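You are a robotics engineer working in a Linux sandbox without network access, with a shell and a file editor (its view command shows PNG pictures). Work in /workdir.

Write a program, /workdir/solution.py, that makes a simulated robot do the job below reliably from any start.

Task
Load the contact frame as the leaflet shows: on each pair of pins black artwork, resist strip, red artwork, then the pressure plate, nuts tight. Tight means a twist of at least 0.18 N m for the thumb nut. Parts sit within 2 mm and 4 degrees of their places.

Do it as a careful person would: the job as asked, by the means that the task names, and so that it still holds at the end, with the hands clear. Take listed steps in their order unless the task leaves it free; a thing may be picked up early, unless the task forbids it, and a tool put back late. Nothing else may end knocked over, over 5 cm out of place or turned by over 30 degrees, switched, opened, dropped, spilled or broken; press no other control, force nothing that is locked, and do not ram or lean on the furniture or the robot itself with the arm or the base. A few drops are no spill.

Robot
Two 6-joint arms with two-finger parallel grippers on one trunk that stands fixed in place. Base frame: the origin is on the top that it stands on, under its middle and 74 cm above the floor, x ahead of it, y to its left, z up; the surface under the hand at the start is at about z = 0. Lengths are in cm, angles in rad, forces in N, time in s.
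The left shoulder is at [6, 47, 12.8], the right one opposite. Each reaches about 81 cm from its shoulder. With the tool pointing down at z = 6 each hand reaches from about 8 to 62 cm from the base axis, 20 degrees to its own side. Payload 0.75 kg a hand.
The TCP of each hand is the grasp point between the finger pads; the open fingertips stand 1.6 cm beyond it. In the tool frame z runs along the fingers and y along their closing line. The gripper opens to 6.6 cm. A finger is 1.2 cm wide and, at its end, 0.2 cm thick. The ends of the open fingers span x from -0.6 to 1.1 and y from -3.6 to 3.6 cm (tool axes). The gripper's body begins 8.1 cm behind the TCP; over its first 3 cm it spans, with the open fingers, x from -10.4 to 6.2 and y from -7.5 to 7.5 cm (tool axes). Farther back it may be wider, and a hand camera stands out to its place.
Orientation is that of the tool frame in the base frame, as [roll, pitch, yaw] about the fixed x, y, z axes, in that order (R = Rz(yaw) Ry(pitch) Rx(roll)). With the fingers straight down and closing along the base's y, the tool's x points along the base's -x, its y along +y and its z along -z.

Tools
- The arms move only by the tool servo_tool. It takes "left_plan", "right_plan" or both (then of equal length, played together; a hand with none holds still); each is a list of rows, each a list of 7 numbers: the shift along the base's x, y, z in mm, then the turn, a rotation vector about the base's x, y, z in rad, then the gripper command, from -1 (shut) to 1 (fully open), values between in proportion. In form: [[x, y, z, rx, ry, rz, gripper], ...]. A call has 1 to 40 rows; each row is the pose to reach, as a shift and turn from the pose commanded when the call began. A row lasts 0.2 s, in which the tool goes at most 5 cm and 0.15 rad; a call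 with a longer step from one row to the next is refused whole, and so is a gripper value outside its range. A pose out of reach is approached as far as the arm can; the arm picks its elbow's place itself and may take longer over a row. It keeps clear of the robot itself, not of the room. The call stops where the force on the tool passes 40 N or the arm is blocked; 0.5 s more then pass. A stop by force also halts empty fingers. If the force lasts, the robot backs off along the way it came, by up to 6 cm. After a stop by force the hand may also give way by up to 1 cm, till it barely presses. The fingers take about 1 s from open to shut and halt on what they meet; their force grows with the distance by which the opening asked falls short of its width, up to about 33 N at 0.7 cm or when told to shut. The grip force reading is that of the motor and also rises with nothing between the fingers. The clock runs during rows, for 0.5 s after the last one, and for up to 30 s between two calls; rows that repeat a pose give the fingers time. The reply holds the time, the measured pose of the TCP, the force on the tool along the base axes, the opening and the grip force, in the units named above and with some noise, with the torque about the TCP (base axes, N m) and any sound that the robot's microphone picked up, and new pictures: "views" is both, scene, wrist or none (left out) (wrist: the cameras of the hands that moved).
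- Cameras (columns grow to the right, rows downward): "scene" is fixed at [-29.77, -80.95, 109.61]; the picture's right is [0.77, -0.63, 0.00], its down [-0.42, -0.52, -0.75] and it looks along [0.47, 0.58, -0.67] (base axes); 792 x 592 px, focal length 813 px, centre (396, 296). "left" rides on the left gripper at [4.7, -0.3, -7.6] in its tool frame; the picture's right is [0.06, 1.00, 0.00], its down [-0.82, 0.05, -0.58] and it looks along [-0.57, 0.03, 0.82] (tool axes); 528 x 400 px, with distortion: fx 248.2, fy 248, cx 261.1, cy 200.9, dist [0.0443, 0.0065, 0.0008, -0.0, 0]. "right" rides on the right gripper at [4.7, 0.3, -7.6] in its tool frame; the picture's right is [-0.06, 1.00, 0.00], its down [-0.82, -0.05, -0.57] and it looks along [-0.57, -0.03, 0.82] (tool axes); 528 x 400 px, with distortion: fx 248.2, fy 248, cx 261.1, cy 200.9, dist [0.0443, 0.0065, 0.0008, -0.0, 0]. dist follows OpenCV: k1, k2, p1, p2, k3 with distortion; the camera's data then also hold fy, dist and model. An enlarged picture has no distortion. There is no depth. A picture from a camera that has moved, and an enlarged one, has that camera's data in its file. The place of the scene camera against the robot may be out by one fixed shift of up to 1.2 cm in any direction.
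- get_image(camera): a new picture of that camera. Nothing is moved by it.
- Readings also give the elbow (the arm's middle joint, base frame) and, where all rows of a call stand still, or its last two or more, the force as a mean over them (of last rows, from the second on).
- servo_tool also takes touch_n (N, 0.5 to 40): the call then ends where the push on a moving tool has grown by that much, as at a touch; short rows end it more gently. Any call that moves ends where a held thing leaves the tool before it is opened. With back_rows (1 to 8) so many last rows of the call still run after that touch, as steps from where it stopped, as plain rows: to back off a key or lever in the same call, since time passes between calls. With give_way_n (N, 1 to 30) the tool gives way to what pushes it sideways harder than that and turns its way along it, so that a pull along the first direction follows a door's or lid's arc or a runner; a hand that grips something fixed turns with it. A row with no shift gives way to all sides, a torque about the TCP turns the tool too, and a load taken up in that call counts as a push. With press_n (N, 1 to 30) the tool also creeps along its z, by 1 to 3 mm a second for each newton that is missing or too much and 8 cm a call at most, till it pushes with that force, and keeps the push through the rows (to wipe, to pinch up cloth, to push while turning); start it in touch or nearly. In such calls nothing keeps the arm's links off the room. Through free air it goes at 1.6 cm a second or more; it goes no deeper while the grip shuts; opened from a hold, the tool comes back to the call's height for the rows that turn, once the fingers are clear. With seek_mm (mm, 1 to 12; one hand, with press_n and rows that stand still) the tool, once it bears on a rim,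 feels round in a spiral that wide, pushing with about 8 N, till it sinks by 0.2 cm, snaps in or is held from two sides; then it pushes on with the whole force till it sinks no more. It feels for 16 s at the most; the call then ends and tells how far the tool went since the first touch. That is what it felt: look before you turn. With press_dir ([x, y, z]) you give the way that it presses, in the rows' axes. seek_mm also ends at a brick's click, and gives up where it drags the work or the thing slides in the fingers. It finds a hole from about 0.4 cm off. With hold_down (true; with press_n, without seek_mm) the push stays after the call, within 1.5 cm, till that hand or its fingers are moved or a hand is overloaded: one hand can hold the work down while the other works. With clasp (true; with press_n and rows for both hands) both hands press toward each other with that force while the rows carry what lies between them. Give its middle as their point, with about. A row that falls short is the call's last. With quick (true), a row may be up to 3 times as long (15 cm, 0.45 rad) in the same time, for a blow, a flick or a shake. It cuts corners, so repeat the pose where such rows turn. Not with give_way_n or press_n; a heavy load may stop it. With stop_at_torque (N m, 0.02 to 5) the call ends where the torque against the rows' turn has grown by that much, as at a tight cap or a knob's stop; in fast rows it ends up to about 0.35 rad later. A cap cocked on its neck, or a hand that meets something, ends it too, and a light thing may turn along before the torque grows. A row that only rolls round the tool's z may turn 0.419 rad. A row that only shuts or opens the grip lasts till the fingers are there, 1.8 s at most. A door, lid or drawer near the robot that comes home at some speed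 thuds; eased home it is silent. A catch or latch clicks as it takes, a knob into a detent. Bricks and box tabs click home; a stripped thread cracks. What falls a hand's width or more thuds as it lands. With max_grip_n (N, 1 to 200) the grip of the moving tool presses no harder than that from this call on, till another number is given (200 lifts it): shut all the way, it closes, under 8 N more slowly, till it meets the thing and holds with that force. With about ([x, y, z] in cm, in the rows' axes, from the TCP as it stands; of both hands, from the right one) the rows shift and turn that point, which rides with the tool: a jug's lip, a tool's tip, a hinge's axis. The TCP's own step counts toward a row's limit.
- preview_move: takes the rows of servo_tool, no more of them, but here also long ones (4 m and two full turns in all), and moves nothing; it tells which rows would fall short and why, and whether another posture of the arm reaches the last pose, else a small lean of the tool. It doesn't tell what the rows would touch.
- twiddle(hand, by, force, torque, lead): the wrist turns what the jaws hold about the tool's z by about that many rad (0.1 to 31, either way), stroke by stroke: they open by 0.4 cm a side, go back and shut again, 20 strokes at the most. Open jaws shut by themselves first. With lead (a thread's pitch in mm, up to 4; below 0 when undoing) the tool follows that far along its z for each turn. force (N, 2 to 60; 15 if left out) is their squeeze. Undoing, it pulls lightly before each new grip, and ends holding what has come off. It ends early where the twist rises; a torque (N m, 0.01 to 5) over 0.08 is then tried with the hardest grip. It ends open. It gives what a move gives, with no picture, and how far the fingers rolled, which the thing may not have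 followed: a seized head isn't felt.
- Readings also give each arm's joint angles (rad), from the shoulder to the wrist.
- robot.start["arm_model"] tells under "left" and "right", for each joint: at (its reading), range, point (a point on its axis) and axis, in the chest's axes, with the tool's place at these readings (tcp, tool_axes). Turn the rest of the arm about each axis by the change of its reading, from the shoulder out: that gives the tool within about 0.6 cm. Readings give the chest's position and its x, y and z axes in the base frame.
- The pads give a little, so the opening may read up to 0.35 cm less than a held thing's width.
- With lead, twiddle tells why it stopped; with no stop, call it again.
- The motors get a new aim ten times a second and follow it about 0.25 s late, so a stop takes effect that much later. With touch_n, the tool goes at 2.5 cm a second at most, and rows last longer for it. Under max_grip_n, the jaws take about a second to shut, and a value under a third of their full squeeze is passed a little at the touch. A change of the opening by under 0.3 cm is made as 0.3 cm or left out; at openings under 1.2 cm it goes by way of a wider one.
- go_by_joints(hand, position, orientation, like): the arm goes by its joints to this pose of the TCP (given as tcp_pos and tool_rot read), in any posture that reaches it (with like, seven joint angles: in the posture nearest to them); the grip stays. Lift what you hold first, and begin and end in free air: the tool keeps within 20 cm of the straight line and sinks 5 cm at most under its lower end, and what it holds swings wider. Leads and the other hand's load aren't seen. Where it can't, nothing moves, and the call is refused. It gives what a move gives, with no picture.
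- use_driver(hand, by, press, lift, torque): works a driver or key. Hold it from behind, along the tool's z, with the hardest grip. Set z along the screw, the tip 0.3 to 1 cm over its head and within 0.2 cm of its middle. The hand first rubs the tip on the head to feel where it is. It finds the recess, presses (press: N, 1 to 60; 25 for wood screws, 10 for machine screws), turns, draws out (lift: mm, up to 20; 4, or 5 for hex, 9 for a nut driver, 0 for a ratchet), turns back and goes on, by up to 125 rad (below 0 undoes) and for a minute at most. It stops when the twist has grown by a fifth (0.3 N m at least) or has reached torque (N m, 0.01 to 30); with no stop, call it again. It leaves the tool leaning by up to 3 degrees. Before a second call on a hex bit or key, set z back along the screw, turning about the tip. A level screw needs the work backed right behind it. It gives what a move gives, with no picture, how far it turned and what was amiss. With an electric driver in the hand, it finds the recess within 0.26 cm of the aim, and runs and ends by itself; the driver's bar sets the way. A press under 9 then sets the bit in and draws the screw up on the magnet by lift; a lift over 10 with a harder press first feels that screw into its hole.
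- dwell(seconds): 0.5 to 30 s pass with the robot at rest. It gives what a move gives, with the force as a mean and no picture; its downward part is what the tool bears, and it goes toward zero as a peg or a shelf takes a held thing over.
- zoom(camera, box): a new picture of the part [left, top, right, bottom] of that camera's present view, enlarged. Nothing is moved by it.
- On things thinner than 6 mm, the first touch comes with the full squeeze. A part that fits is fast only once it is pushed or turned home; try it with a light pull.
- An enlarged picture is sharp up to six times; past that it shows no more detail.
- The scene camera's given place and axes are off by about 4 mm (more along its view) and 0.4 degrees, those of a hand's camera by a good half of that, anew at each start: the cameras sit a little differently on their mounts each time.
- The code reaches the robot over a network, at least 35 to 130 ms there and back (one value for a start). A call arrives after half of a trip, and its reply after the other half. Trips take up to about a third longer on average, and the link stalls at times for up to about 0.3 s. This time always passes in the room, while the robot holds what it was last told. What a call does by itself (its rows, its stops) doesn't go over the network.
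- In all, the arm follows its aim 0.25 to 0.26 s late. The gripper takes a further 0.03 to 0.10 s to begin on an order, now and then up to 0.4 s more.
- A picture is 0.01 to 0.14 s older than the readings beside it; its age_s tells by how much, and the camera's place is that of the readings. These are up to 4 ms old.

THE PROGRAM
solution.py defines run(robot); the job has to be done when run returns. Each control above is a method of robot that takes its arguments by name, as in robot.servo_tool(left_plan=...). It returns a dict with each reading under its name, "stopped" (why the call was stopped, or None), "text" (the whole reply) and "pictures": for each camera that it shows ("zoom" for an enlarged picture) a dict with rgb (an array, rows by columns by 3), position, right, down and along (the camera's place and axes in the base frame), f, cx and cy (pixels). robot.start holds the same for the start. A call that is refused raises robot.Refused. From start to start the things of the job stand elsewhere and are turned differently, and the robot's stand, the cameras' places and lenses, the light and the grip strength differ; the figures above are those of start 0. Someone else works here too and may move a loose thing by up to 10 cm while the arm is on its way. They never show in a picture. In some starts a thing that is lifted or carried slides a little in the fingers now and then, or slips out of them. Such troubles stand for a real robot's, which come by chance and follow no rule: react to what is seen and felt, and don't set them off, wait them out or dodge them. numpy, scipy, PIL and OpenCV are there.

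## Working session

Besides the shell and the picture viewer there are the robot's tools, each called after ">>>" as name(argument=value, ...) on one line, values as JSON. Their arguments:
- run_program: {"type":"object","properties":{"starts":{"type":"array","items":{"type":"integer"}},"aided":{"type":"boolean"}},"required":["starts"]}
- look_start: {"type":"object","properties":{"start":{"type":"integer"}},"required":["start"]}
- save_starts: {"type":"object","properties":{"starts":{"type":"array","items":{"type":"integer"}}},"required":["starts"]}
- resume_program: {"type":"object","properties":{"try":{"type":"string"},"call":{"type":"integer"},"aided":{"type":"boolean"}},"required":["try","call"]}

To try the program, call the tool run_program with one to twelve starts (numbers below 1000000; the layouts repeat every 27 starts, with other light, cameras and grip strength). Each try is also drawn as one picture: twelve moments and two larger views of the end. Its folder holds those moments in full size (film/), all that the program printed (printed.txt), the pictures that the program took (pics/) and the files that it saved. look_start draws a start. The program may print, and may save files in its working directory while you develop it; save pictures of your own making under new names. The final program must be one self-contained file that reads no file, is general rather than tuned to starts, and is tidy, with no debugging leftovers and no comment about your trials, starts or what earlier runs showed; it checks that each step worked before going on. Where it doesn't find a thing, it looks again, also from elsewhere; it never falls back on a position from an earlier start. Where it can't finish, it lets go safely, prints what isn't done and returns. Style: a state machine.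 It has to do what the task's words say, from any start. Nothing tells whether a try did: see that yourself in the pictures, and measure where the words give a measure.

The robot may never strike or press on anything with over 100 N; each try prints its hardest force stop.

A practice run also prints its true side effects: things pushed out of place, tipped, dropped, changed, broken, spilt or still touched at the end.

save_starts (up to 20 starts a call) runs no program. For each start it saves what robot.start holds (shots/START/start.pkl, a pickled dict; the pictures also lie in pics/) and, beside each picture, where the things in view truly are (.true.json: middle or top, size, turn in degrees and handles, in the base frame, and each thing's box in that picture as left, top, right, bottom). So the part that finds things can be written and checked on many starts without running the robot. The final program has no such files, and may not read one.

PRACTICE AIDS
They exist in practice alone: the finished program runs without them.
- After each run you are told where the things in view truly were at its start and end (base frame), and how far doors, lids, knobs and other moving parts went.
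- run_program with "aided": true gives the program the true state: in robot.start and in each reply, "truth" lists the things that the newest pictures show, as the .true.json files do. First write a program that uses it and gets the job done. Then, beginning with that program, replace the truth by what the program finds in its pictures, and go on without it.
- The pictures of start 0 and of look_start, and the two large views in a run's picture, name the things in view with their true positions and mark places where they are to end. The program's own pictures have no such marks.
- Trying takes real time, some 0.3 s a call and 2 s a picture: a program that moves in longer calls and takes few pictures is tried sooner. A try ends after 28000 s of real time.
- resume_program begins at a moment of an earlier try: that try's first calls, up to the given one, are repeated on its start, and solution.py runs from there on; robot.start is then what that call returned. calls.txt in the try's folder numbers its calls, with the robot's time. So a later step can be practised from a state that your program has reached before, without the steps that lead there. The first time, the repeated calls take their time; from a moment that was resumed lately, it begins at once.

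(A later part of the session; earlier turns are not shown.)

```bash
cd /workdir; cat src/60_hand.py
```

```text
# ---------------------------------------------------------------------------
# What a hand can do at the bench
# ---------------------------------------------------------------------------

NUT_IN_HAND = np.array([0.05, 0.0, 1.62])   # the point of the fingers that a nut is turned about
STROKE = 2.65                               # the wrist rolls from this angle to its opposite
SEATING_TWIST, TIGHT_TWIST = 0.12, 0.18     # N m
TWIST_DOUBT = 0.05                          # what the wrist's friction may add to a reading


@dataclass
class Choice:
    """A pose that the hand could take, with its cost and what it stands for."""
    cost: float
    T: np.ndarray
    meaning: object = None


class Hand(Arm):
    def __init__(self, robot, side, bench):
        super().__init__(robot, side)
        self.bench = bench
        self.load = None    # the thing that it holds, with its pose in tool axes
        self.variety = 0.0  # how far it strays from the cheapest pose, so as not to repeat what has failed
        self.random = np.random.default_rng(0)

    @property
    def calibrated(self):
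        return len(self.calibration.sightings) >= 5

    def park(self):
        self.travel(fingertips_at(np.r_[self.chain.shoulder[:2] + (26, 0), 22], 0.0))

    # ----- choosing poses

    def rated(self, choices, opening, but=None):
        """The choices that the arm can reach and leave again, the cheapest first."""
        rated = []
        for choice in choices:
            postures = [self.posture(T) for T in (choice.T, shift(z=3) @ choice.T)]
            if all(q is not None for q in postures) and self.posture(self.raised(choice.T)) is not None:
                cost = choice.cost + self.variety * self.random.random() + max(map(self.chain.strain, postures))
                cost += self.bench.crowding(choice.T, opening, but) if cost < np.inf else 0.0
                cost += 3 * sum(norm(pose_gap(choice.T, T) / (3, 3, 3, 0.3, 0.3, 0.6)) < 1 for T in self.shunned)
                rated += [Choice(cost, choice.T, choice.meaning)] if cost < np.inf else []
        return sorted(rated, key=lambda choice: choice.cost)

    def first_allowed(self, choices):
        return next((choice for choice in choices[:50] if self.may_travel(choice.T)), None)

    def grasps(self, part):
        """Ways to take a part; each stands for the tool's pose in the part's axes."""
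        kind, choices = part.kind, []
        for (rank, (back, lean)), tilt, angle in product(enumerate(kind.holds), kind.tilts, kind.turns):
            over = turn(Z_AXIS, angle) @ shift(-back)
            drop = kind.width / 2 * np.sin(abs(tilt) * DEG)
            room = (part.T @ over)[2, 3]
            if not tilt or room > 1:
                hold = (over @ shift(z=max(kind.tips - drop, -room)) @ turn(X_AXIS, tilt * DEG)
                        @ fingertips_at(np.zeros(3), 0.0, lean * DEG))
                choices.append(Choice(0.6 * rank + abs(tilt) / 8, part.T @ hold, hold))
        return self.rated(choices, kind.opening, part)

    def viewpoints(self, point, distances, leans, headings=ANY_WAY[::2]):
        """Poses from which the camera has a point in view, at these distances and leans (degrees)."""
        return self.rated([Choice(abs(lean - 15) / 15, self.view_pose(point, distance, heading, lean * DEG))
                           for distance, lean, heading in product(distances, leans, headings)], FULL_OPENING)

    # ----- seeing

    def see(self):
        return self.mask_load(self.look())

    def mask_load(self, view):
        view.blockers = [solid.placed(inv(self.calibration.mount)) for solid in self.load.solids] if self.load else []
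        return view

    def fit(self, view, thing, T, freedom, reach):
        """Fits a thing expected at T in the camera, with an enlarged picture if it is small."""
        views = [view]
        if thing.kind.round:
            views.append(self.zoom(view, apply(T, thing.shape.edges(inv(T)[:3, 3]).at)))
        starts = [shift(1.5 * reach * x, 1.5 * reach * y) for x, y in product((-1, 0, 1), repeat=2) if x or y]
        return best_fit(views, thing.shape, T, freedom, reach, starts if freedom[0] >= reach else [])

    def sight(self, thing, freedom, reach, view=None):
        """Checks that a thing is about where it is believed to be, and returns the fit."""
        view = view or self.see()
        fit = self.fit(view, thing, inv(self.camera) @ thing.T, freedom, reach)
        if thing.kind is FRAME:
            seen = fit.confirms(0.02, 0.55)
        else:
            seen = fit.confirms(0.15, 0.55) and (fit.support > 0.8 or
                                                 colour_of(view, thing.shape, fit.T) is thing.kind.colour)
        if not seen:
            raise NotSeen(thing)
        return fit

    def track(self, part, closeness=1.0):
        """Corrects the pose of a loose part; closeness scales how far off it may be."""
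        fit = self.sight(part, closeness * np.array(part.kind.play), 0.15 + 0.55 * closeness)
        part.T = at_rest(part.kind, self.camera, fit)

    def views_of(self, point, distance, leans, count=1, headings=ANY_WAY[::2]):
        """Goes to so many views of a point, each from another side, and yields them."""
        choices = self.viewpoints(point, (distance,), leans, headings)
        for _ in range(count):
            choice = self.first_allowed(choices)
            if choice is None:
                return
            choices = [other for other in choices if abs(wrap(yaw_of(other.T) - yaw_of(choice.T))) > 1.3]
            self.grip = self.grip if self.load else 1.0
            self.travel(choice.T)
            yield self.see()

    def lookouts(self, near, area, looks):
        """Goes to high views, first so many of a place and then of the area round it, and yields them."""
        grid = [area + (x, y, 0) for x, y in product((-17, 0, 17), (-24, 0, 24))]
        grid = sorted((point for point in grid if norm(point - near) > 5), key=lambda point: norm(point - near))
        for point, count in [(near, looks)] + [(point, 1) for point in grid] + [(point, 3) for point in grid]:
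            for view in self.views_of(point, 32, (15, 30, -5, -25), count):
                yield view, self.camera

    def sight_frame(self):
        """Corrects the frame's pose from a view above it."""
        frame = self.bench.frame
        view = next(self.views_of(frame.at + 3 * Z_AXIS, 22, (15, 0)), None)
        frame.T = at_rest(FRAME, self.camera, self.sight(frame, (0.7, 0.7, 0.1, 0.005, 0.005, 0.04), 0.7, view))

    def sees_seated(self, seat, rest, view):
        """Whether a view shows the seat's part in its place, or no more than rest above it."""
        part, kind = self.bench.seated(seat), seat.kind
        freedom = (0.05, 0.05, 0.3, 0.02, 0.02, 0.001) if kind.round else (0.3, 0.3, 0.3, 0.02, 0.03, 0.05)
        try:
            found = self.camera @ self.sight(Thing(kind, shift(z=rest) @ part.T, part.shape), freedom, 0.4, view).T
        except NotSeen:
            return False
        gaps = apply(found, kind.marks) - apply(part.T, kind.marks)
        return np.abs(gaps[:, :2]).max() < 0.25 and gaps[:, 2].max() < rest + 0.35 and tilt_of(found) < 6 * DEG

    def calibrate(self, thing, count, leans):
        """Learns the arm's true kinematics from views of a thing, each chosen to teach the most."""
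        model, aim = self.calibration, thing.at + 2 * Z_AXIS
        choices = self.viewpoints(aim, (16, 22, 30), leans)
        for _ in range(count + 4):
            if len(model.sightings) >= count:
                break
            for choice in choices:
                expected = inv(choice.T @ model.mount) @ thing.T
                choice.meaning = (-model.gain(self.posture(choice.T), expected) if model.sightings
                                  else choice.cost - norm(expected[:3, 3]))
            choice = self.first_allowed(sorted(choices, key=lambda choice: choice.meaning))
            if choice is None:
                break
            self.travel(choice.T)
            self.learn_from(thing)
            choices = [other for other in choices if other is not choice and self.posture(other.T) is not None]
        if not self.calibrated:
            raise NotSeen(thing)

    def learn_from(self, thing):
        view, T = self.see(), inv(self.camera) @ thing.T
        doubt = self.calibration.doubt(self.q, T)[:3].max()
        if doubt > 0.15:
            fits = Overhead(view, self.camera, thing.at, thing.kind.size + 2 + 3 * doubt).find(thing, shown=0.3)
            T = min((fit.T for fit in fits), key=lambda found: norm((found - T)[:3, 3]), default=T)
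        fit = self.fit(view, thing, T, (2, 2, 2, 0.15, 0.15, 1), 0.5)
        if fit.confirms(0.3):
            self.calibration.learn(self.q, fit, thing.T)

    # ----- taking and putting

    def holds(self, kind):
        return -0.45 < self.opening - kind.width < 0.45

    def pick(self, part, hold):
        """Takes a part with the tool at pose hold in the part's axes, and lifts it clear."""
        kind = part.kind
        over = kind.height - kind.tips + 0.8
        self.grip = 2 * kind.opening / FULL_OPENING - 1
        self.travel(self.raised(shift(z=over) @ part.T @ hold))
        self.track(part)
        self.go(shift(z=over) @ part.T @ hold)
        self.track(part, 0.25)
        grasp = part.T @ hold
        self.settle(shift(z=over - 0.4) @ grasp, sideways=0.15, vertical=0.3)
        self.settle(grasp, sideways=0.15, vertical=0.2, touching=apply(grasp, hand_outline(kind.opening)[0])[:, 2].min() < 0.2)
        in_hand = inv(self.tool) @ part.T
        in_hand[1, 3] = 0.0
        self.set_fingers(0, kind.force)
        if not self.holds(kind):
            raise Trouble(f"the fingers closed to {self.opening} cm on the {kind.name}")
        self.bench.forget(part)
        if part.at[2] == Berth.top:
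            self.bench.note(Thing(BERTH, shift(z=-Berth.top) @ part.T))
        self.load = Thing(kind, in_hand, HeldPin() if kind is PIN else None)
        for height in (0.6, 1.6, 3.0):
            self.go(shift(z=height) @ grasp, touching=height < 2)
        self.measure(0.4)

    def measure(self, reach=0.3):
        """Finds how the load sits between the fingers, and returns the picture."""
        load, view = self.load, self.look()
        if not self.holds(load.kind):
            raise Trouble(f"the {load.kind.name} has left the fingers")
        T = inv(self.calibration.mount) @ load.T
        views = [copy.copy(view)]
        freedom = (0.2, 0.1, 0.1, 0.03, 0.06, 0.03)
        if load.kind.round:
            views.append(self.zoom(view, apply(T, load.shape.edges(inv(T)[:3, 3]).at)))
            freedom = (0.1, 0.1, 0.04, 0.04, 0.04, 0.001)
            for each in views:
                each.free = np.ones_like(each.free)
        pads = inv(load.T) @ shift(z=1.2)
        slips = [pads @ shift(x, 0, z) @ turn(Y_AXIS, angle * DEG) @ inv(pads)
                 for x, z, angle in product((-0.5, 0, 0.5), (0, 0.5), (-12, -5, 0, 5, 12))]
        fit = best_fit(views, load.shape, T, freedom, reach, slips)
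        if fit.support < 0.45:
            raise Trouble(f"the {load.kind.name} is not seen between the fingers")
        load.T = self.calibration.mount @ fit.T
        return self.mask_load(view)

    def best_turn(self, T, height):
        """The cheapest of the equivalent turns with which the load can be brought to a height over T."""
        kind = self.load.kind
        turns = [turn(Z_AXIS, angle) for angle in kind.turns]
        choices = [Choice(0.0, T @ shift(z=height) @ each @ inv(self.load.T), each) for each in turns]
        return self.first_allowed(self.rated(choices, kind.width + 1.2))

    def release(self):
        self.set_fingers(self.load.kind.width + 1.2)
        self.load = None
        self.go(self.lifted(self.tool, 3))

    def set_down(self, T):
        """Lays the load on the bench at pose T."""
        def goal(height):
            return shift(z=height) @ T @ inv(self.load.T)
        kind, low = self.load.kind, max(0.08, 0.08 - apply(inv(self.load.T), FINGERTIP)[2])
        self.travel(goal(low + 2))
        self.measure()
        self.settle(goal(low + 0.8), sideways=0.2, vertical=0.2)
        self.dip(1.0, FINGERTIP)
        self.release()
        self.bench.note(Thing(kind, T))

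    def insert(self, seat):
        """Brings the load onto its hole, pins or studs, and lets go only once it has gone in."""
        frame, load, kind = self.bench.frame, self.load, seat.kind
        choice = self.best_turn(frame.T @ shift(*seat.at), seat.let_go)
        if choice is None:
            raise Trouble(f"the {kind.name} cannot be brought to its place as it is held")

        def goal(height):
            return frame.T @ shift(*seat.at) @ shift(z=height) @ choice.meaning @ inv(load.T)

        def height_over_entry():
            marks = apply(load.T, kind.marks)
            return (apply(self.tool, marks) - apply(goal(seat.entry), marks))[:, 2]

        self.travel(goal(seat.entry + 6))
        view = self.measure()
        frame.T = self.camera @ self.sight(frame, (0.3, 0.3, 0.15, 0.008, 0.008, 0.02), 0.5, view).T
        for attempt in range(6):
            self.go(goal(seat.entry + 0.7), touching=attempt > 0)
            view = self.measure()
            frame.T = self.camera @ self.sight(frame, (0.05, 0.05, 0.05, 0.003, 0.003, 0.005), 0.25, view).T
            marks = apply(load.T, kind.marks)
            middle = marks.mean(0)
            slope = self.dip_slope(middle)
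            lead = pose(0.22 * slope / slope[2] * (1, 1, 0))
            self.settle(lead @ goal(seat.entry + 0.2), marks, 0.07, 0.1)
            self.dip(height_over_entry().mean() + (0.8 if kind.round else 0.55), middle)
            if height_over_entry().max() > -0.35:
                self.dip(height_over_entry().mean() + 0.8, middle, wiggle=0.05)
            if not kind.round:
                self.measure()
            if height_over_entry().max() < -0.25:
                break
        else:
            raise Trouble(f"the {kind.name} does not go into its place")
        height = seat.entry + height_over_entry().mean()
        while height > seat.let_go + 0.01:
            height = max(height - 0.6, seat.let_go)
            self.go(goal(height), touching=True)
        self.release()

    # ----- screwing

    def over_nut(self, nut, height=0.0, roll=None):
        """The upright tool pose that grips a nut, at the wrist's present roll or at this one."""
        def upright(heading):
            R = hand_axes(heading)
            return pose(nut.at + (0, 0, NUT.tips + height) - R @ NUT_IN_HAND, R)
        if roll is None:
            return upright(yaw_of(self.tool) + np.pi)
        q = self.posture(upright(0.0))
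        if q is None:
            raise Trouble(f"the thumb nut at {nut.at.round(1)} cannot be reached from above")
        return upright((roll - q[5]) * self.chain.forward(q)[1][5, 2])

    def knurl(self, view, nut):
        """How the ribs of the gripped nut are turned against the hand, up to a whole number of ribs."""
        angles = np.arange(8 * Nut.ribs) * np.pi / 4 / Nut.ribs
        rim = np.c_[1.26 * np.cos(angles), 1.26 * np.sin(angles), np.full(len(angles), Nut.top)]
        close = self.zoom(view, apply(nut.T, rim))
        close.free[:] = 1
        nut.T = fit_shape([close], nut.shape, nut.T, (0.1, 0.1, 0.1, 0.005, 0.005, 0.001), 0.25).T
        green = close.sample(close.pixels(apply(nut.T, rim))[None])[0, :, 1]
        return np.angle(green @ np.exp(1j * Nut.ribs * angles)) / Nut.ribs

    def tighten(self, nut):
        """Turns the gripped nut on in short steps for as long as it resists.

        Returns the greatest twist felt once the fingers have slid round on it, else None.
        """
        view, held, rib = self.see(), Thing(NUT, inv(self.camera) @ nut.T), 2 * np.pi / Nut.ribs
        phase, slid, twists_felt, width = self.knurl(view, held), 0.0, [], self.opening
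        while len(twists_felt) < 2 or (max(twists_felt[-2:]) > SEATING_TWIST and self.q[5] > -1):
            self.roll(self.q[5] - 0.75 * rib, press=True)
            twists_felt.append(self.twist)
            before, phase = phase, self.knurl(view, held)
            slid += wrap(phase - before - 0.375 * rib, rib) + 0.375 * rib
            nut.T = self.camera @ held.T
            if slid > 1.1 * rib or self.opening < width - 0.1:
                return max(twists_felt)
        return None

    def screw(self, seat, gap_left=None):
        """Turns a nut down, stroke by stroke, till about this gap is left under it, or till it is tight."""
        nut = self.bench.seated(seat)
        nut.T = shift(z=seat.let_go / 2) @ nut.T
        self.grip = 2 * NUT.opening / FULL_OPENING - 1
        self.travel(self.over_nut(nut, 3.0, STROKE))
        nut.T = self.camera @ self.sight(nut, (0.5, 0.5, 0.4, 0.005, 0.005, 0.001), 0.6).T
        self.go(self.over_nut(nut))
        twists_felt = []
        for _ in range(24):
            self.roll(STROKE)
            nut.T = self.camera @ self.sight(nut, (0.3, 0.3, 0.15, 0.005, 0.005, 0.001), 0.5).T
            gap = nut.at[2] - seat.at[2]
            to_go = np.inf if gap_left is None else 2 * np.pi * (gap - gap_left) / Nut.pitch
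            if to_go < 2:
                break
            self.settle(self.over_nut(nut), (NUT_IN_HAND,), 0.07, 0.15)
            self.set_fingers(0, 200)
            if not self.holds(NUT):
                raise Trouble("the fingers missed the nut")
            twist = self.tighten(nut) if gap_left is None and gap < 0.2 else None
            if twist is None:
                self.roll(max(self.q[5] - to_go, -STROKE), press=True, stop_at_torque=SEATING_TWIST)
                if not self.holds(NUT):
                    raise Trouble("the fingers slid off the nut")
                nut.T[:2, 3] = apply(self.tool, NUT_IN_HAND)[:2]
            else:
                twists_felt.append(twist - TWIST_DOUBT)
                seat.twist = max(twists_felt)
            self.set_fingers(NUT.opening)
            if twists_felt and (seat.twist > TIGHT_TWIST or len(twists_felt) == 3):
                break
        else:
            raise Trouble("the nut does not come tight")
        self.go(shift(z=3) @ self.tool)
```

```bash
cd /workdir; cat src/40_arm.py
```

```text
# ---------------------------------------------------------------------------
# An arm: its kinematics, their calibration from pictures, and its moves
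# ---------------------------------------------------------------------------

DOWN = np.diag([-1.0, 1.0, -1.0])
FINGERTIP = np.array([0.28, 0.0, 1.62])     # middle of the fingers' ends, in tool axes
TRAVEL_HEIGHT = 9.0


class Trouble(Exception):
    """A step did not work out; the text says what was seen or felt."""


class NotSeen(Trouble):
    def __init__(self, thing):
        super().__init__(f"the {thing.kind.name} is not seen at {thing.at.round(1)}")
        self.thing = thing


class Stopped(Trouble):
    """The robot ended a move early."""


def hand_axes(heading, lean=0.0):
    """Fingers down, the hand camera looking toward heading; lean swings its gaze downward."""
    return rot(Z_AXIS * heading) @ rot(Y_AXIS * lean) @ DOWN


def fingertips_at(point, heading, lean=0.0):
    R = hand_axes(heading, lean)
    return pose(point - R @ FINGERTIP, R)


def twists(axes, points, at):
    """Columns: the shift of point at and the turn, for a unit turn about each axis."""
    return np.vstack([np.cross(axes, at - points).T, np.transpose(axes)])


class Chain:
    """The six joints as the robot describes them."""

    def __init__(self, start, side):
        model, chest = start["arm_model"][side], np.array(start["chest position"])
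        self.used = [k for k, axis in enumerate(model["axis"]) if norm(axis) > 0.5]
        self.at, self.range = (np.array(model[key])[self.used] for key in ("at", "range"))
        self.points = np.array(model["point"])[self.used] + chest
        self.axes = unit(np.array(model["axis"])[self.used])
        axes = Rotation.from_matrix(np.transpose(model["tool_axes"])).as_matrix()
        self.tool = pose(model["tcp"] + chest, axes)
        self.shoulder = self.points[1]
        self.low = self.range[:, 0] + (0.03, 0.03, 0.35, 1.4, 2.0, 0.03)
        self.high = self.range[:, 1] - (0.03, 0.03, 0.03, 1.4, 0.03, 0.03)

    def forward(self, q):
        """The tool's pose, and the axes of the joints with a point on each."""
        T, axes, points = np.eye(4), [], []
        for axis, point, angle in zip(self.axes, self.points, q - self.at):
            axes.append(T[:3, :3] @ axis)
            points.append(T[:3, :3] @ point + T[:3, 3])
            R = rot(axis * angle)
            T = T @ pose(point - R @ point, R)
        return T @ self.tool, np.array(axes), np.array(points)

    def solve(self, T, q):
        """The joint angles near q that give pose T, or None."""
        for _ in range(40):
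            now, axes, points = self.forward(q)
            gap = pose_gap(now, T)
            if np.abs(gap).max() < 1e-5:
                return np.r_[q[:5], wrap(q[5])]
            step = np.linalg.lstsq(twists(axes, points, now[:3, 3]), gap, rcond=1e-6)[0]
            q = q + step * min(1.0, 0.4 / np.abs(step[:5]).max())
        return None

    def posture(self, T):
        """The elbow-up joint angles for pose T, or None where they come near a limit."""
        here, there = (P[:2, 3] - self.shoulder[:2] for P in (self.tool, T))
        swing = wrap(np.arctan2(there[1], there[0]) - np.arctan2(here[1], here[0]))
        q = np.array([self.at[0] + swing * self.axes[0, 2], 0.2, 1.5, 0.0, 1.4, 0.0])
        gap = pose_gap(self.forward(q)[0], T)
        q[5] = gap[5]
        q = self.solve(T, q)
        return q if q is not None and np.all((q > self.low) & (q < self.high)) else None

    def strain(self, q):
        """A cost that grows with the wrist's roll and toward the joints' limits and the trunk."""
        elbow, wrist = self.forward(q)[2][[2, 4], :2]
        forearm = np.linalg.norm(np.linspace(elbow, wrist, 12), axis=1).min()
        trunk = min(forearm - 18, wrist[0] - 14 + max(0, abs(wrist[1]) - 20) / 4)
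        room = np.r_[np.minimum(q - self.low, self.high - q) - (0.07, 0.07, 0.15, 0.2, 0.05, 0.12), trunk]
        tight = np.maximum(1 - room / (0.2, 0.2, 0.4, 0.2, 0.2, 0.15, 2.5), 0)
        return 0.2 * abs(q[5]) + 2.5 * tight @ tight if room.min() > 0 else np.inf


class Calibration:
    """What lies between the readings and the truth: joint offsets, the arm's base, the camera's mount."""
    NOISE = np.r_[[0.025] * 3, [0.08 * DEG] * 3]

    def __init__(self, chain, mount):
        self.chain, self.given_mount = chain, mount
        self.prior = np.r_[[2.5 * DEG] * 6, 2.0, 2.0, 1.0, 0.5 * DEG, 0.5 * DEG, 2 * DEG, [0.2] * 3, [0.3 * DEG] * 3]
        self.covariance = np.diag(self.prior ** 2)
        self.sightings = []
        self.take(np.zeros(18))

    def take(self, values):
        self.values, self.offsets = values, values[:6]
        foot = pose(self.chain.points[0])
        self.base = moved(foot, values[6:12]) @ inv(foot)
        self.mount = moved(self.given_mount, values[12:])

    def tool(self, q):
        return self.base @ self.chain.forward(q + self.offsets)[0]

    def slopes(self, q, in_camera):
        """The pose of a thing that the camera sees so, and how each value changes it (its own axes)."""
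        tool, axes, points = self.chain.forward(q + self.offsets)
        tool, axes, points = self.base @ tool, axes @ self.base[:3, :3].T, apply(self.base, points)
        camera = tool @ self.mount
        T, R, none = camera @ in_camera, tool[:3, :3], np.zeros((3, 3))
        J = np.hstack([twists(axes, points, T[:3, 3]),
                       np.vstack([np.eye(3), none]), twists(np.eye(3), points[0], T[:3, 3]),
                       np.vstack([R, none]), twists(R.T, camera[:3, 3], T[:3, 3])])
        return T, np.kron(np.eye(2), T[:3, :3].T) @ J

    def doubt(self, q, in_camera):
        """How far off a thing's place in the camera may be, along and about its own axes."""
        J = self.slopes(q, in_camera)[1]
        return np.sqrt(np.diag(J @ self.covariance @ J.T))

    def gain(self, q, in_camera):
        """How much a sighting of a thing at that pose in the camera would teach."""
        J = self.slopes(q, in_camera)[1] / (self.NOISE * norm(in_camera[:3, 3]) / 15)[:, None]
        return np.linalg.slogdet(np.eye(6) + J @ self.covariance @ J.T)[1]

    def learn(self, q, fit, truth):
        """Adds a sighting of a thing whose true pose is known."""
        self.sightings.append((q, fit.T, truth, np.linalg.inv(fit.covariance + np.diag(self.NOISE ** 2))))
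        for _ in range(2):
            information, pull = np.diag(self.prior ** -2.0), -self.values / self.prior ** 2
            for q, in_camera, truth, weight in self.sightings:
                T, J = self.slopes(q, in_camera)
                off = inv(T) @ truth
                miss = np.r_[off[:3, 3], rot_vector(off[:3, :3])]
                expected = np.linalg.inv(weight) + J @ self.covariance @ J.T
                weight = weight / (1 + miss @ np.linalg.solve(expected, miss) / 20)
                information += J.T @ weight @ J
                pull += J.T @ weight @ miss
            self.take(self.values + np.linalg.solve(information, pull))
        self.covariance = np.linalg.inv(information)


class Slack:
    """Learns how far each joint trails its command, so that the command can lead it by as much.

    The trail is made of friction, the sag under the arm's weight, a part that varies from move to
    move, and the error in the commanded pose as it is reckoned here.
    """
    SCATTER = np.array([2.0, 2.5, 4.0, 2.0, 3.0, 2.5]) * 1e-3

    def __init__(self, chain):
        self.chain = chain
        friction, sag = np.array([[2.6, 17, 6.5, 3, 4, 2.8], [0, 19, 11, 70, 35, 0]]) * 1e-3
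        self.values = np.r_[np.zeros(6), friction, sag, 0, 0, 0.45, 0, -0.006, 0]
        spread = np.r_[self.SCATTER, friction / 4, sag / 3, [0.2] * 3, [0.004] * 3]
        self.covariance = np.diag(spread ** 2)

    def slopes(self, q, sides):
        T, axes, points = self.chain.forward(q)
        lever = np.cross(axes, apply(T, (0, 0, -12)) - points)[:, 2] / 40
        load = np.r_[1, 0.18 + 0.82 * abs(lever[1]), 1, 1, 1, 1]
        own = np.eye(6)
        own[3:, 3:] = T[:3, :3]
        reckoning = np.linalg.lstsq(twists(axes, points, T[:3, 3]), own, rcond=1e-4)[0]
        return np.hstack([np.eye(6), np.diag(sides * load), np.diag(lever), -reckoning])

    def command(self, q, sides=0.0):
        """The command that holds the joints at q; sides, from -1 to 1, is which way it pulls them."""
        return q + self.slopes(q, sides) @ self.values

    def sides(self, q, command):
        middle = self.command(q)
        return (command - middle) / (self.command(q, 1.0) - middle)

    def restart(self):
        """After a stop the robot takes the measured pose as its command."""
        self.values[18:] = self.covariance[18:] = self.covariance[:, 18:] = 0
        self.covariance[18:, 18:] = np.diag(np.r_[[0.1] * 3, [0.002] * 3] ** 2)

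    def learn(self, q, command, travel, last_leg):
        """After a free move: a joint that moved to the end trails by its full friction."""
        kept = np.r_[[np.exp(-0.03 - norm(travel) / 0.25)] * 6, np.ones(18)]
        self.values *= kept
        self.covariance *= np.outer(kept, kept)
        self.covariance[:6, :6] += np.diag((1 - kept[:6] ** 2) * self.SCATTER ** 2)
        sides = self.sides(q, command)
        moving = (np.abs(last_leg) > 1.5e-3) & (travel * last_leg > 0)
        use = moving | (np.abs(sides) > 1)
        H = self.slopes(q, np.sign(np.where(moving, last_leg, sides)))[use]
        noise = np.diag((0.5 * self.SCATTER + 0.02 * np.minimum(np.abs(last_leg), 0.1))[use] ** 2)
        gain = self.covariance @ H.T @ np.linalg.inv(H @ self.covariance @ H.T + noise)
        self.values += gain @ ((command - q)[use] - H @ self.values)
        self.values[6:12] = np.maximum(self.values[6:12], 1e-3)
        self.covariance -= gain @ H @ self.covariance


class Arm:
    FINGER = np.array([(0.66, 0.0, 2.0), (0.66, 0.25, 2.0), (-0.2, 0.0, 1.75), (-0.2, 0.25, 1.75),
                       (2.35, 0.0, -4.3), (2.75, 0.5, -4.7), (2.55, 2.6, -4.2), (2.2, 2.7, -5.5),
                       (-1.0, 0.0, -3.0), (-1.0, 0.0, -6.0), (1.0, 4.0, -7.0), (2.3, 3.3, -4.6)])

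    def __init__(self, robot, side):
        self.robot, self.side = robot, side
        self.chain = Chain(robot.start, side)
        self.slack, self.grip = Slack(self.chain), 1.0
        self.shunned = []   # poses that something kept the hand from
        self.read(robot.start)
        self.command = self.chain.solve(pose(self.chain.forward(self.q)[0][:3, 3], DOWN), self.q)
        camera = View(robot.start["pictures"][side]).read_pose
        self.calibration = Calibration(self.chain, inv(self.chain.forward(self.q)[0]) @ camera)

    def read(self, reply):
        """Takes the joint angles that best agree with both the read angles and the read pose."""
        side = self.side
        R = Rotation.from_euler("xyz", reply[side + "_tool_rot"]).as_matrix()
        q = np.array(reply[side + "_joint angles"])[self.chain.used]
        T, axes, points = self.chain.forward(q)
        trust = np.array([0.04] * 3 + [0.7] * 3)
        J = twists(axes, points, T[:3, 3]) * trust[:, None]
        gap = pose_gap(T, pose(reply[side + "_tcp_pos"], R)) * trust
        self.q = q + np.linalg.solve(J.T @ J + np.eye(6), J.T @ gap)
        self.opening = reply[side + "_opening"]
        self.twist = -R[:, 2] @ reply[side + "_wrist_torque"]
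        return reply

    @property
    def tool(self):
        return self.calibration.tool(self.q)

    @property
    def camera(self):
        return self.tool @ self.calibration.mount

    def posture(self, T):
        """The joint readings at which the tool truly is at T, or None."""
        q = self.chain.posture(inv(self.calibration.base) @ T)
        return None if q is None else q - self.calibration.offsets

    def call(self, tool, **arguments):
        reply = self.read(getattr(self.robot, tool)(**arguments))
        if reply["stopped"] or "out of reach" in reply["text"]:
            self.command = self.q
            self.slack.restart()
            raise Stopped(f"the {self.side} hand stopped: {reply['stopped'] or 'out of reach'}")
        return reply

    def plan(self, commands):
        """Joint commands as rows for the robot."""
        begin, rows, turned = self.chain.forward(self.command)[0], [], np.zeros(3)
        for command in commands:
            way, short = np.split(pose_gap(begin, self.chain.forward(command)[0]), 2)
            turned = min(short, short - 2 * np.pi * unit(short), key=lambda each: norm(each - turned))
            rows.append(np.r_[10 * way, turned, self.grip].tolist())
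        return {self.side + "_plan": rows}

    def play(self, commands, **options):
        """Sends joint commands, as rows of a permitted length."""
        rows = [self.command]
        for command in commands:
            gap = pose_gap(*(self.chain.forward(c)[0] for c in (rows[-1], command)))
            count = int(max(norm(gap[:3]) / 4.4, norm(gap[3:]) / 0.138)) + 1
            rows += list(np.linspace(rows[-1], command, count + 1)[1:])
        for leg in np.array_split(rows[1:], (len(rows) + 38) // 40):
            reply = self.call("servo_tool", **self.plan(leg), **options)
            self.command = leg[-1]
        return reply

    def route(self, start, goal, stride=1):
        """Joint angles, row by row, that take the TCP straight to a goal and ease off at the end."""
        model = self.calibration
        begin, T = model.tool(start), model.tool(goal)
        span = max(norm(T[:3, 3] - begin[:3, 3]) / 3.5, norm(pose_gap(begin, T)[3:]) / 0.12,
                   np.abs(goal - start).max() / 0.12, 1e-6)
        count = int(np.ceil(span / stride))
        shares = np.arange(1, count + 1) / count
        if count > 1:
            shares = np.insert(shares, -1, 1 - 0.25 / count)
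        route = []
        for share in shares:
            q = start + share * (goal - start)
            way = pose(begin[:3, 3] + share * (T[:3, 3] - begin[:3, 3]), model.tool(q)[:3, :3])
            straight = self.chain.solve(inv(model.base) @ way, q + model.offsets)
            route.append(q if straight is None else straight - model.offsets)
        return route

    def go(self, T, touching=False):
        """Moves the tool straight to its true pose T; touching, where it may meet something."""
        goal = self.posture(T)
        if goal is None:
            raise Trouble(f"the {self.side} hand cannot reach {T[:3, 3].round(1)}")
        route = np.array([self.q, self.q] + self.route(self.q, goal))
        travels = route[2:] - route[:-2]
        resting = np.clip(self.slack.sides(self.q, self.command), -0.5, 0.5)
        sides = np.where(np.abs(travels) > 6e-4, np.sign(travels), resting)
        self.play([self.slack.command(q, side) for q, side in zip(route[2:], sides)])
        if not touching:
            self.slack.learn(self.q, self.command, self.q - route[0], travels[-1])

    def lifted(self, T, rise):
        """Pose T lifted, and drawn in or pushed out as far as the arm's reach requires."""
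        inward = unit((self.chain.shoulder - T[:3, 3]) * (1, 1, 0))
        choices = [pose(rise * (Z_AXIS + pull * inward)) @ T for pull in (0, 0.4, 0.8, -0.4, 1.4)]
        return next((P for P in choices if self.posture(P) is not None), choices[0])

    def raised(self, T):
        """Pose T lifted to travelling height."""
        rise = TRAVEL_HEIGHT - apply(T, FINGERTIP)[2]
        return self.lifted(T, rise) if rise > 1.5 else T

    def travel(self, T):
        """Goes to T over the things on the bench."""
        now = self.tool
        for waypoint in (self.raised(now), self.raised(T)):
            if waypoint is not now and waypoint is not T:
                self.go(waypoint)
        self.go(T)

    def may_travel(self, T):
        """Whether the robot would let the arm go to T, with some room to its trunk and its own base."""
        stops = [self.q] + [self.posture(P) for P in (self.raised(self.tool), self.raised(T), T)]
        if any(q is None for q in stops):
            return False
        for P, toward in product((T, self.raised(T)), (np.zeros(3), self.chain.shoulder)):
            nearer = self.posture(pose(unit((toward - T[:3, 3]) * (1, 1, 0))) @ P)
            stops += [] if nearer is None else [nearer]
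        route = [q for a, b in zip(stops, stops[1:]) for q in self.route(a, b, stride=4)]
        plan = self.plan([self.slack.command(q) for q in route[:40]])
        return "every row is in reach" in self.robot.preview_move(**plan)["text"]

    def miss(self, T, points=(FINGERTIP,)):
        """The largest sideways and vertical distances of these tool points from where T has them."""
        gaps = apply(T, points) - apply(self.tool, points)
        return np.linalg.norm(gaps[:, :2], axis=1).max(), np.abs(gaps[:, 2]).max()

    def settle(self, T, points=(FINGERTIP,), sideways=0.08, vertical=0.15, touching=False):
        """Goes to T and corrects till the tool is there within the tolerances, or gives up near it."""
        slack = copy.deepcopy(self.slack)
        for tries in range(8):
            miss = np.array(self.miss(T, points))
            if np.all(miss <= (sideways, vertical)):
                return
            if tries > 2 and miss.max() > 0.45:
                self.slack = slack
                self.shunned.append(T)
                raise Trouble(f"the {self.side} hand is held off {T[:3, 3].round(1)}")
            self.go(T, touching=touching)

    def dip_slope(self, point):
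        """How a tool point moves for each radian of the shoulder alone."""
        _, axes, points = self.chain.forward(self.q + self.calibration.offsets)
        base = self.calibration.base
        return np.cross(base[:3, :3] @ axes[1], apply(self.tool, point) - apply(base, points[1]))

    def dip(self, depth, point, wiggle=0.0):
        """Lowers the tool by the shoulder alone, so that friction holds the other joints in line.

        With wiggle (cm) the waist and wrist then circle, which lets a chamfer draw the part in.
        """
        travel = np.eye(6)[1] * depth / -self.dip_slope(point)[2]
        low = self.slack.command(self.q + travel, np.sign(travel))
        commands = [low - travel * share for share in (1.0, 0.6, 0.3, 0.0)]
        if wiggle:
            swing = self.slack.values[6:12] + wiggle / np.array([40, 40, 35, 20, 22, 6])
            commands += [low + swing * (np.cos(a), 0, 0, 0, np.sin(a), np.cos(1.5 * a))
                         for a in np.arange(8) * np.pi / 2] + [low]
        self.play(commands)

    def roll(self, angle, press=False, **options):
        """Turns the last joint alone to this reading; with press, the shoulder bears down by some newtons."""
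        route = np.linspace(self.q, np.r_[self.q[:5], angle], min(int(abs(angle - self.q[5]) / 0.06) + 2, 41))
        try:
            self.play([self.slack.command(q, 1.6 * press * np.eye(6)[1]) for q in route[1:]], **options)
        except Stopped as stop:
            if "torque" not in str(stop):
                raise

    def set_fingers(self, opening, force=None):
        """Opens or shuts the fingers where the hand stands, and returns the opening that they got to."""
        self.grip = float(np.clip(2 * opening / FULL_OPENING - 1, -1, 1))
        options = {} if force is None else {"max_grip_n": force}
        self.play([self.slack.command(self.q)] * (3 if opening == 0 else 1), **options)
        return self.opening

    def look(self):
        self.call("dwell", seconds=0.5)
        return self.mask_fingers(View(self.robot.get_image(camera=self.side)["pictures"][self.side]))

    def zoom(self, view, points, margin=0.5):
        """An enlarged view round these points (camera axes), from the same place as view."""
        pixels = view.pixels(points)
        room = margin * view.f[0] / points[:, 2].min()
        half = max((np.ptp(pixels, axis=0) / 2 + room) / view.size) * view.size
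        half = np.clip(half, view.size / 10, view.size / 2 - 1)
        middle = np.clip((pixels.min(0) + pixels.max(0)) / 2, half, view.size - half)
        box = np.rint(np.r_[middle - half, middle + half]).astype(int).tolist()
        return self.mask_fingers(View(self.robot.zoom(camera=self.side, box=box)["pictures"]["zoom"]))

    def mask_fingers(self, view):
        for side in (-1, 1):
            corners = (self.FINGER + (0, self.opening / 2, 0)) * (1, side, 1)
            seen = apply(inv(self.calibration.mount), corners)
            pixels = seen[:, :2] / np.maximum(seen[:, 2:], 0.5) * view.f + view.centre
            cv2.fillConvexPoly(view.free, cv2.convexHull(np.rint(pixels).astype(np.int32)), 0)
        view.free = cv2.erode(view.free, np.ones((7, 7), np.uint8), iterations=round(view.f[0] / 250))
        return view

    def view_pose(self, point, distance, heading, lean, row=-0.3):
        """The tool pose from which the camera has point this far off, above the fingers in its picture."""
        R = hand_axes(heading, lean)
        return pose(point - R @ apply(self.calibration.mount, distance * unit((0, row, 1))), R)
```

```bash
cd /workdir; cat src/10_geom.py src/20_edges.py
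```

```text
import copy
from dataclasses import dataclass
from enum import Enum, auto
from itertools import chain, product

import cv2
import numpy as np
from scipy.spatial.transform import Rotation

# ---------------------------------------------------------------------------
# Geometry. Lengths are in cm, poses are 4 x 4 matrices.
# ---------------------------------------------------------------------------

X_AXIS, Y_AXIS, Z_AXIS = np.eye(3)
DEG = np.pi / 180


def unit(v):
    v = np.asarray(v, float)
    return v / np.maximum(np.linalg.norm(v, axis=-1, keepdims=True), 1e-12)


def norm(v):
    return float(np.linalg.norm(v))


def wrap(angle, period=2 * np.pi):
    return (angle + period / 2) % period - period / 2


def rot(vector):
    return cv2.Rodrigues(np.asarray(vector, float))[0]


def rot_vector(R):
    return Rotation.from_matrix(R).as_rotvec()


def pose(position=(0, 0, 0), R=None):
    T = np.eye(4)
    T[:3, 3] = position
    if R is not None:
        T[:3, :3] = R
    return T


def shift(x=0.0, y=0.0, z=0.0):
    return pose((x, y, z))


def turn(axis, angle):
    return pose(R=rot(np.asarray(axis) * angle))


def flat_pose(x, y, z, yaw):
    return pose((x, y, z), rot(Z_AXIS * yaw))


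def inv(T):
    return pose(-T[:3, :3].T @ T[:3, 3], T[:3, :3].T)


def apply(T, points):
    return np.asarray(points, float) @ T[:3, :3].T + T[:3, 3]


def yaw_of(T):
    return float(np.arctan2(T[1, 0], T[0, 0]))


def tilt_of(T):
    return float(np.arccos(np.clip(T[2, 2], -1, 1)))


def pose_gap(A, B):
    """Shift and rotation vector, in base axes, that lead from pose A to pose B."""
    return np.r_[B[:3, 3] - A[:3, 3], rot_vector(B[:3, :3] @ A[:3, :3].T)]


def moved(T, gap):
    return pose(T[:3, 3] + gap[:3], rot(gap[3:]) @ T[:3, :3])


# ---------------------------------------------------------------------------
# Pictures, and fitting a part's edges to them
# ---------------------------------------------------------------------------

# How (red, green, blue) change from outside an edge to inside it, under the safelight.
BRIGHT, DARK, RED, EITHER = (0.4, 0.9, 0.15), (-0.7, -0.7, 0.0), (0.25, -0.62, 0.75), (0.0, 0.0, 0.0)


class View:
    """One picture with its lens. Points are given in the camera's own axes."""

    def __init__(self, picture):
        self.rgb = picture["rgb"]
        self.size = np.array(self.rgb.shape[1::-1])
        axes = np.c_[picture["right"], picture["down"], picture["along"]]
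        self.read_pose = pose(picture["position"], Rotation.from_matrix(axes).as_matrix())
        self.f = np.array([picture["f"], picture.get("fy", picture["f"])], float)
        self.centre = np.array([picture["cx"], picture["cy"]], float) - 0.5
        self.dist = np.array(picture.get("dist", np.zeros(5)), float)
        self.free = np.ones(self.rgb.shape[:2], np.uint8)
        self.blockers = []
        self.smoothed = {}

    def pixels(self, points):
        xy = points[..., :2] / np.maximum(points[..., 2:], 0.05)
        if self.dist.any():
            k1, k2, p1, p2, k3 = self.dist
            x, y = xy[..., 0], xy[..., 1]
            r2 = np.minimum(x * x + y * y, 4.0)
            gain = 1 + r2 * (k1 + r2 * (k2 + r2 * k3))
            xy = np.stack([x * gain + 2 * p1 * x * y + p2 * (r2 + 2 * x * x),
                           y * gain + p1 * (r2 + 2 * y * y) + 2 * p2 * x * y], -1)
        return xy * self.f + self.centre

    def shows(self, pixels, margin=3):
        inside = np.all((pixels >= margin) & (pixels <= self.size - 1 - margin), -1)
        at = np.clip(np.rint(pixels), 0, self.size - 1).astype(int)
        return inside & (self.free[at[..., 1], at[..., 0]] > 0)

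    def sample(self, pixels, blur=0.8):
        """The smoothed colours at these pixels."""
        if blur not in self.smoothed:
            self.smoothed[blur] = cv2.GaussianBlur(self.rgb.astype(np.float32), (0, 0), blur)
        grid = pixels.reshape(-1, pixels.shape[-2], 2).astype(np.float32)
        values = cv2.remap(self.smoothed[blur], grid, None, cv2.INTER_LINEAR,
                           borderMode=cv2.BORDER_REPLICATE)
        return values.reshape(*pixels.shape[:-1], 3)


@dataclass
class Edges:
    """Points on edges, with the edge's direction, the way to its inside, and its look."""
    at: np.ndarray
    along: np.ndarray
    inward: np.ndarray
    tone: np.ndarray
    weight: np.ndarray

    @staticmethod
    def make(at, along, inward, tone, weight):
        def each(v):
            return np.broadcast_to(np.asarray(v, float), (len(at), np.shape(v)[-1]))
        return Edges(at, each(along), each(inward), each(tone), np.full(len(at), float(weight)))

    @staticmethod
    def join(parts):
        return Edges(*(np.concatenate(column) for column in zip(*(p.columns() for p in parts))))

    def columns(self):
        return self.at, self.along, self.inward, self.tone, self.weight

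    def only(self, keep):
        return Edges(*(column[keep] for column in self.columns()))

    def placed(self, T):
        R = T[:3, :3].T
        return Edges(apply(T, self.at), self.along @ R, self.inward @ R, self.tone, self.weight)


def line(a, b, inward, tone, weight=1.0, step=0.2, trim=0.1):
    a, b = np.asarray(a, float), np.asarray(b, float)
    length = norm(b - a)
    s = np.linspace(trim, length - trim, max(2, int(length / step)))
    return Edges.make(a + np.outer(s, unit(b - a)), unit(b - a), inward, tone, weight)


def circle(centre, radius, tone, weight=1.0, count=24):
    angle = (np.arange(count) + 0.5) * 2 * np.pi / count
    out = np.c_[np.cos(angle), np.sin(angle), np.zeros(count)]
    return Edges.make(np.asarray(centre) + radius * out, np.cross(Z_AXIS, out), -out, tone, weight)


def box_outline(eye, centre, half, z_range, tone, weight=1.0, step=0.2, silhouette=False):
    """A block's top edges; with silhouette, the lower edge of each side that faces the eye."""
    centre, parts = np.array([*centre, 0.0]), []
    for k, axis, other in ((0, X_AXIS, Y_AXIS), (1, Y_AXIS, X_AXIS)):
        for out in (axis, -axis):
            middle = centre + out * half[k]
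            facing = (eye - middle) @ out > 0
            middle = middle + Z_AXIS * z_range[0 if facing and silhouette else 1]
            parts.append(line(middle - other * half[1 - k], middle + other * half[1 - k],
                              -out, tone, weight, step))
    return Edges.join(parts)


def rod_sides(eye, foot, radius, z_range, tone, weight=1.0, step=0.1):
    """The two outlines of an upright cylinder."""
    foot = np.array([*foot, 0.0])
    to_eye = (eye - foot) * (1, 1, 0)
    cos = min(radius / max(norm(to_eye), 1e-6), 1.0)
    parts = []
    for side in (-1, 1):
        out = rot(Z_AXIS * side * np.arccos(cos)) @ unit(to_eye)
        a, b = (foot + out * radius + Z_AXIS * z for z in z_range)
        parts.append(line(a, b, -out, tone, weight, step, trim=0.05))
    edges = Edges.join(parts)
    return edges.only(np.full(len(edges.at), cos < 0.4))


@dataclass
class Solid:
    """A block or an upright rod, which hides what lies behind it and is in the hand's way."""
    T: np.ndarray
    half: tuple
    round: bool = False

    def placed(self, T):
        return Solid(T @ self.T, self.half, self.round)

    def distance(self, points):
        local = np.abs(apply(inv(self.T), points))
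        if self.round:
            local[:, 0], local[:, 1] = np.hypot(local[:, 0], local[:, 1]), 0
        beyond = local - self.half
        return np.linalg.norm(np.maximum(beyond, 0), axis=1) + np.minimum(beyond.max(1), 0)

    def hides(self, eye, points, margin):
        back = inv(self.T)
        start = apply(back, eye)
        ray = apply(back, points) - start
        ray[np.abs(ray) < 1e-9] = 1e-9
        half = np.asarray(self.half) + margin
        ends = (np.stack([-half, half])[:, None] - start) / ray
        enter, leave = ends.min(0).max(1), ends.max(0).min(1)
        if self.round:
            a, b = (ray[:, :2] ** 2).sum(1), ray[:, :2] @ start[:2]
            root = b * b - a * (start[:2] @ start[:2] - half[0] ** 2)
            spread = np.sqrt(np.maximum(root, 0))
            enter = np.maximum(enter, (-b - spread) / a)
            leave = np.where(root > 0, np.minimum(leave, (-b + spread) / a), -1)
        return (enter < leave) & (leave > 0) & (enter < 1)


def block(centre, half, z_range, round=False):
    low, high = z_range
    return Solid(shift(*centre, (low + high) / 2), (*half, (high - low) / 2), round)


def rod(centre, radius, z_range):
    return block(centre, (radius, radius), z_range, round=True)


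def in_sight(eye, points, solids, margin):
    return ~np.any([np.zeros(len(points))] + [solid.hides(eye, points, margin) for solid in solids], 0)


def seen_edges(shape, eye):
    """The edges of a shape that it does not itself hide from eye (in its own axes)."""
    edges = shape.edges(eye)
    return edges.only(in_sight(eye, edges.at, shape.solids, -0.02))


def project_edges(view, edges, T):
    """Pixel and inward pixel normal of each edge point, and whether the picture shows it."""
    placed = edges.placed(T)
    pixels = view.pixels(placed.at)
    tangent = unit(view.pixels(placed.at + 0.01 * placed.along) - pixels)
    normal = np.c_[-tangent[:, 1], tangent[:, 0]]
    inward = view.pixels(placed.at + 0.01 * placed.inward) - pixels
    normal *= np.where((normal * inward).sum(1) < 0, -1, 1)[:, None]
    clear = in_sight(np.zeros(3), placed.at, view.blockers, 0.12)
    return pixels, normal, clear & view.shows(pixels) & (placed.at[:, 2] > 1)


def edge_strength(view, pixels, normal, tone, offsets, blur):
    """The step in colour, of the expected kind, at each offset along each normal."""
    tangent = np.c_[-normal[:, 1], normal[:, 0]]
    spacing = offsets[1] - offsets[0]
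    steps = np.r_[offsets - spacing / 2, offsets[-1] + spacing / 2]
    track = pixels[:, None] + normal[:, None] * steps[:, None]
    values = sum(view.sample(track + tangent[:, None] * k * blur, blur) for k in (-2, 0, 2)) / 3
    slope = np.diff(values, axis=1) / spacing * blur
    strength = np.where(tone.any(1)[:, None], np.maximum((slope * tone[:, None]).sum(2), 0),
                        np.linalg.norm(slope, axis=2))
    return strength * view.shows(track[:, 1:], 1)


def edge_candidates(view, pixels, normal, tone, reach):
    """Offsets and credibility of the three clearest edges along each normal."""
    blur = 0.8 if reach <= 5 else 1.3 if reach <= 14 else 2.2
    spacing = 1.0 if reach <= 14 else 2.0
    offsets = np.arange(-reach - spacing, reach + 1.5 * spacing, spacing)
    strength = edge_strength(view, pixels, normal, tone, offsets, blur)
    before, here, after = strength[:, :-2], strength[:, 1:-1], strength[:, 2:]
    peak = np.where((here > before) & (here >= after), here, 0)
    fine = 0.5 * (before - after) / np.minimum(before - 2 * here + after, -1e-6)
    best = np.argsort(-peak, axis=1)[:, :3]
    where = np.take_along_axis(offsets[1:-1] + spacing * np.clip(fine, -0.5, 0.5), best, 1)
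    peak = np.take_along_axis(peak, best, 1)
    credit = peak ** 2 / (peak ** 2 + 2.5 ** 2) * np.sqrt(peak / np.maximum(peak[:, :1], 1e-6))
    return where, credit


@dataclass
class Fit:
    T: np.ndarray           # the shape's pose in camera axes
    shown: float            # share of its edges that lie in the pictures
    support: float          # share of those that the pictures confirm
    covariance: np.ndarray  # of shift and turn, in the shape's own axes

    def confirms(self, shown, support=0.7):
        return self.shown > shown and self.support > support

    @property
    def spread(self):
        """How uncertain the shape's place is, across the line of sight."""
        across = np.cross(np.eye(3), unit(inv(self.T)[:3, 3]))
        return float(np.sqrt(np.trace(across @ self.covariance[:3, :3] @ across.T)))


def fit_shape(views, shape, T, freedom, reach):
    """Moves a shape, from pose T in camera axes, onto its edges in views from one camera place.

    freedom gives the expected deviation along and about the shape's own axes,
    reach how far edges are sought at first (cm, at the shape).
    """
    anchor, prior = T, np.diag(1 / np.asarray(freedom, float) ** 2)
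    for reach in np.geomspace(reach, 0.07, round(1.6 * np.log(reach / 0.07)) + 1):
        edges, found = seen_edges(shape, inv(T)[:3, 3]), []
        for view in views:
            pixels, normal, shown = project_edges(view, edges, T)
            if shown.sum() < 3:
                continue
            part = edges.only(shown)
            scale = view.f[0] / np.median(apply(T, part.at)[:, 2])
            width = max(2.0, np.ceil(reach * scale))
            offsets, credit = edge_candidates(view, pixels[shown], normal[shown], part.tone, width)
            base = (pixels[shown] * normal[shown]).sum(1)
            noise = 0.35 + 0.004 * scale
            found.append((view, part, normal[shown], base[:, None] + offsets, credit, width, noise))
        if not found:
            return Fit(T, 0.0, 0.0, np.linalg.inv(prior))
        for narrowing in (0.6, 0.45, 0.33, 0.25, 0.2):
            off = inv(anchor) @ T
            information = prior.copy()
            pull = -prior @ np.r_[off[:3, 3], rot_vector(off[:3, :3])]
            support, count = 0.0, 0
            for view, part, normal, targets, credit, width, noise in found:
                points = apply(T, part.at)
                miss = targets - (view.pixels(points) * normal).sum(1)[:, None]
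                sigma = max(width * narrowing, 1.6 * noise)
                share = credit * np.exp(-0.5 * (miss / sigma) ** 2)
                share /= share.sum(1, keepdims=True) + 0.15
                nf = normal * view.f / points[:, 2:]
                slope = np.c_[nf, -(nf * points[:, :2]).sum(1) / points[:, 2]] @ T[:3, :3]
                J = np.c_[slope, np.cross(part.at, slope)]
                weight = part.weight / max(sigma, 2.5 * noise) ** 2
                information += (J * (share.sum(1) * weight)[:, None]).T @ J
                pull += J.T @ ((share * miss).sum(1) * weight)
                support += (credit * (np.abs(miss) < 3 * noise)).max(1) @ part.weight
                count += part.weight.sum()
            step = np.linalg.solve(information, pull)
            T = T @ pose(step[:3], rot(step[3:]))
    return Fit(T, count / edges.weight.sum() / len(views), support / count, np.linalg.inv(information))


def best_fit(views, shape, T, freedom, reach, starts):
    """The fit from pose T or, where that is doubtful, a clearly better one from other starts (own axes)."""
    fit = fit_shape(views, shape, T, freedom, reach)
    if fit.support > 0.8:
        return fit
    others = [fit_shape(views, shape, T @ start, freedom, reach) for start in starts]
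    better = [other for other in others if other.support > fit.support + 0.05 and other.shown > 0.6 * fit.shown]
    return max(better, key=lambda other: other.support, default=fit)
```

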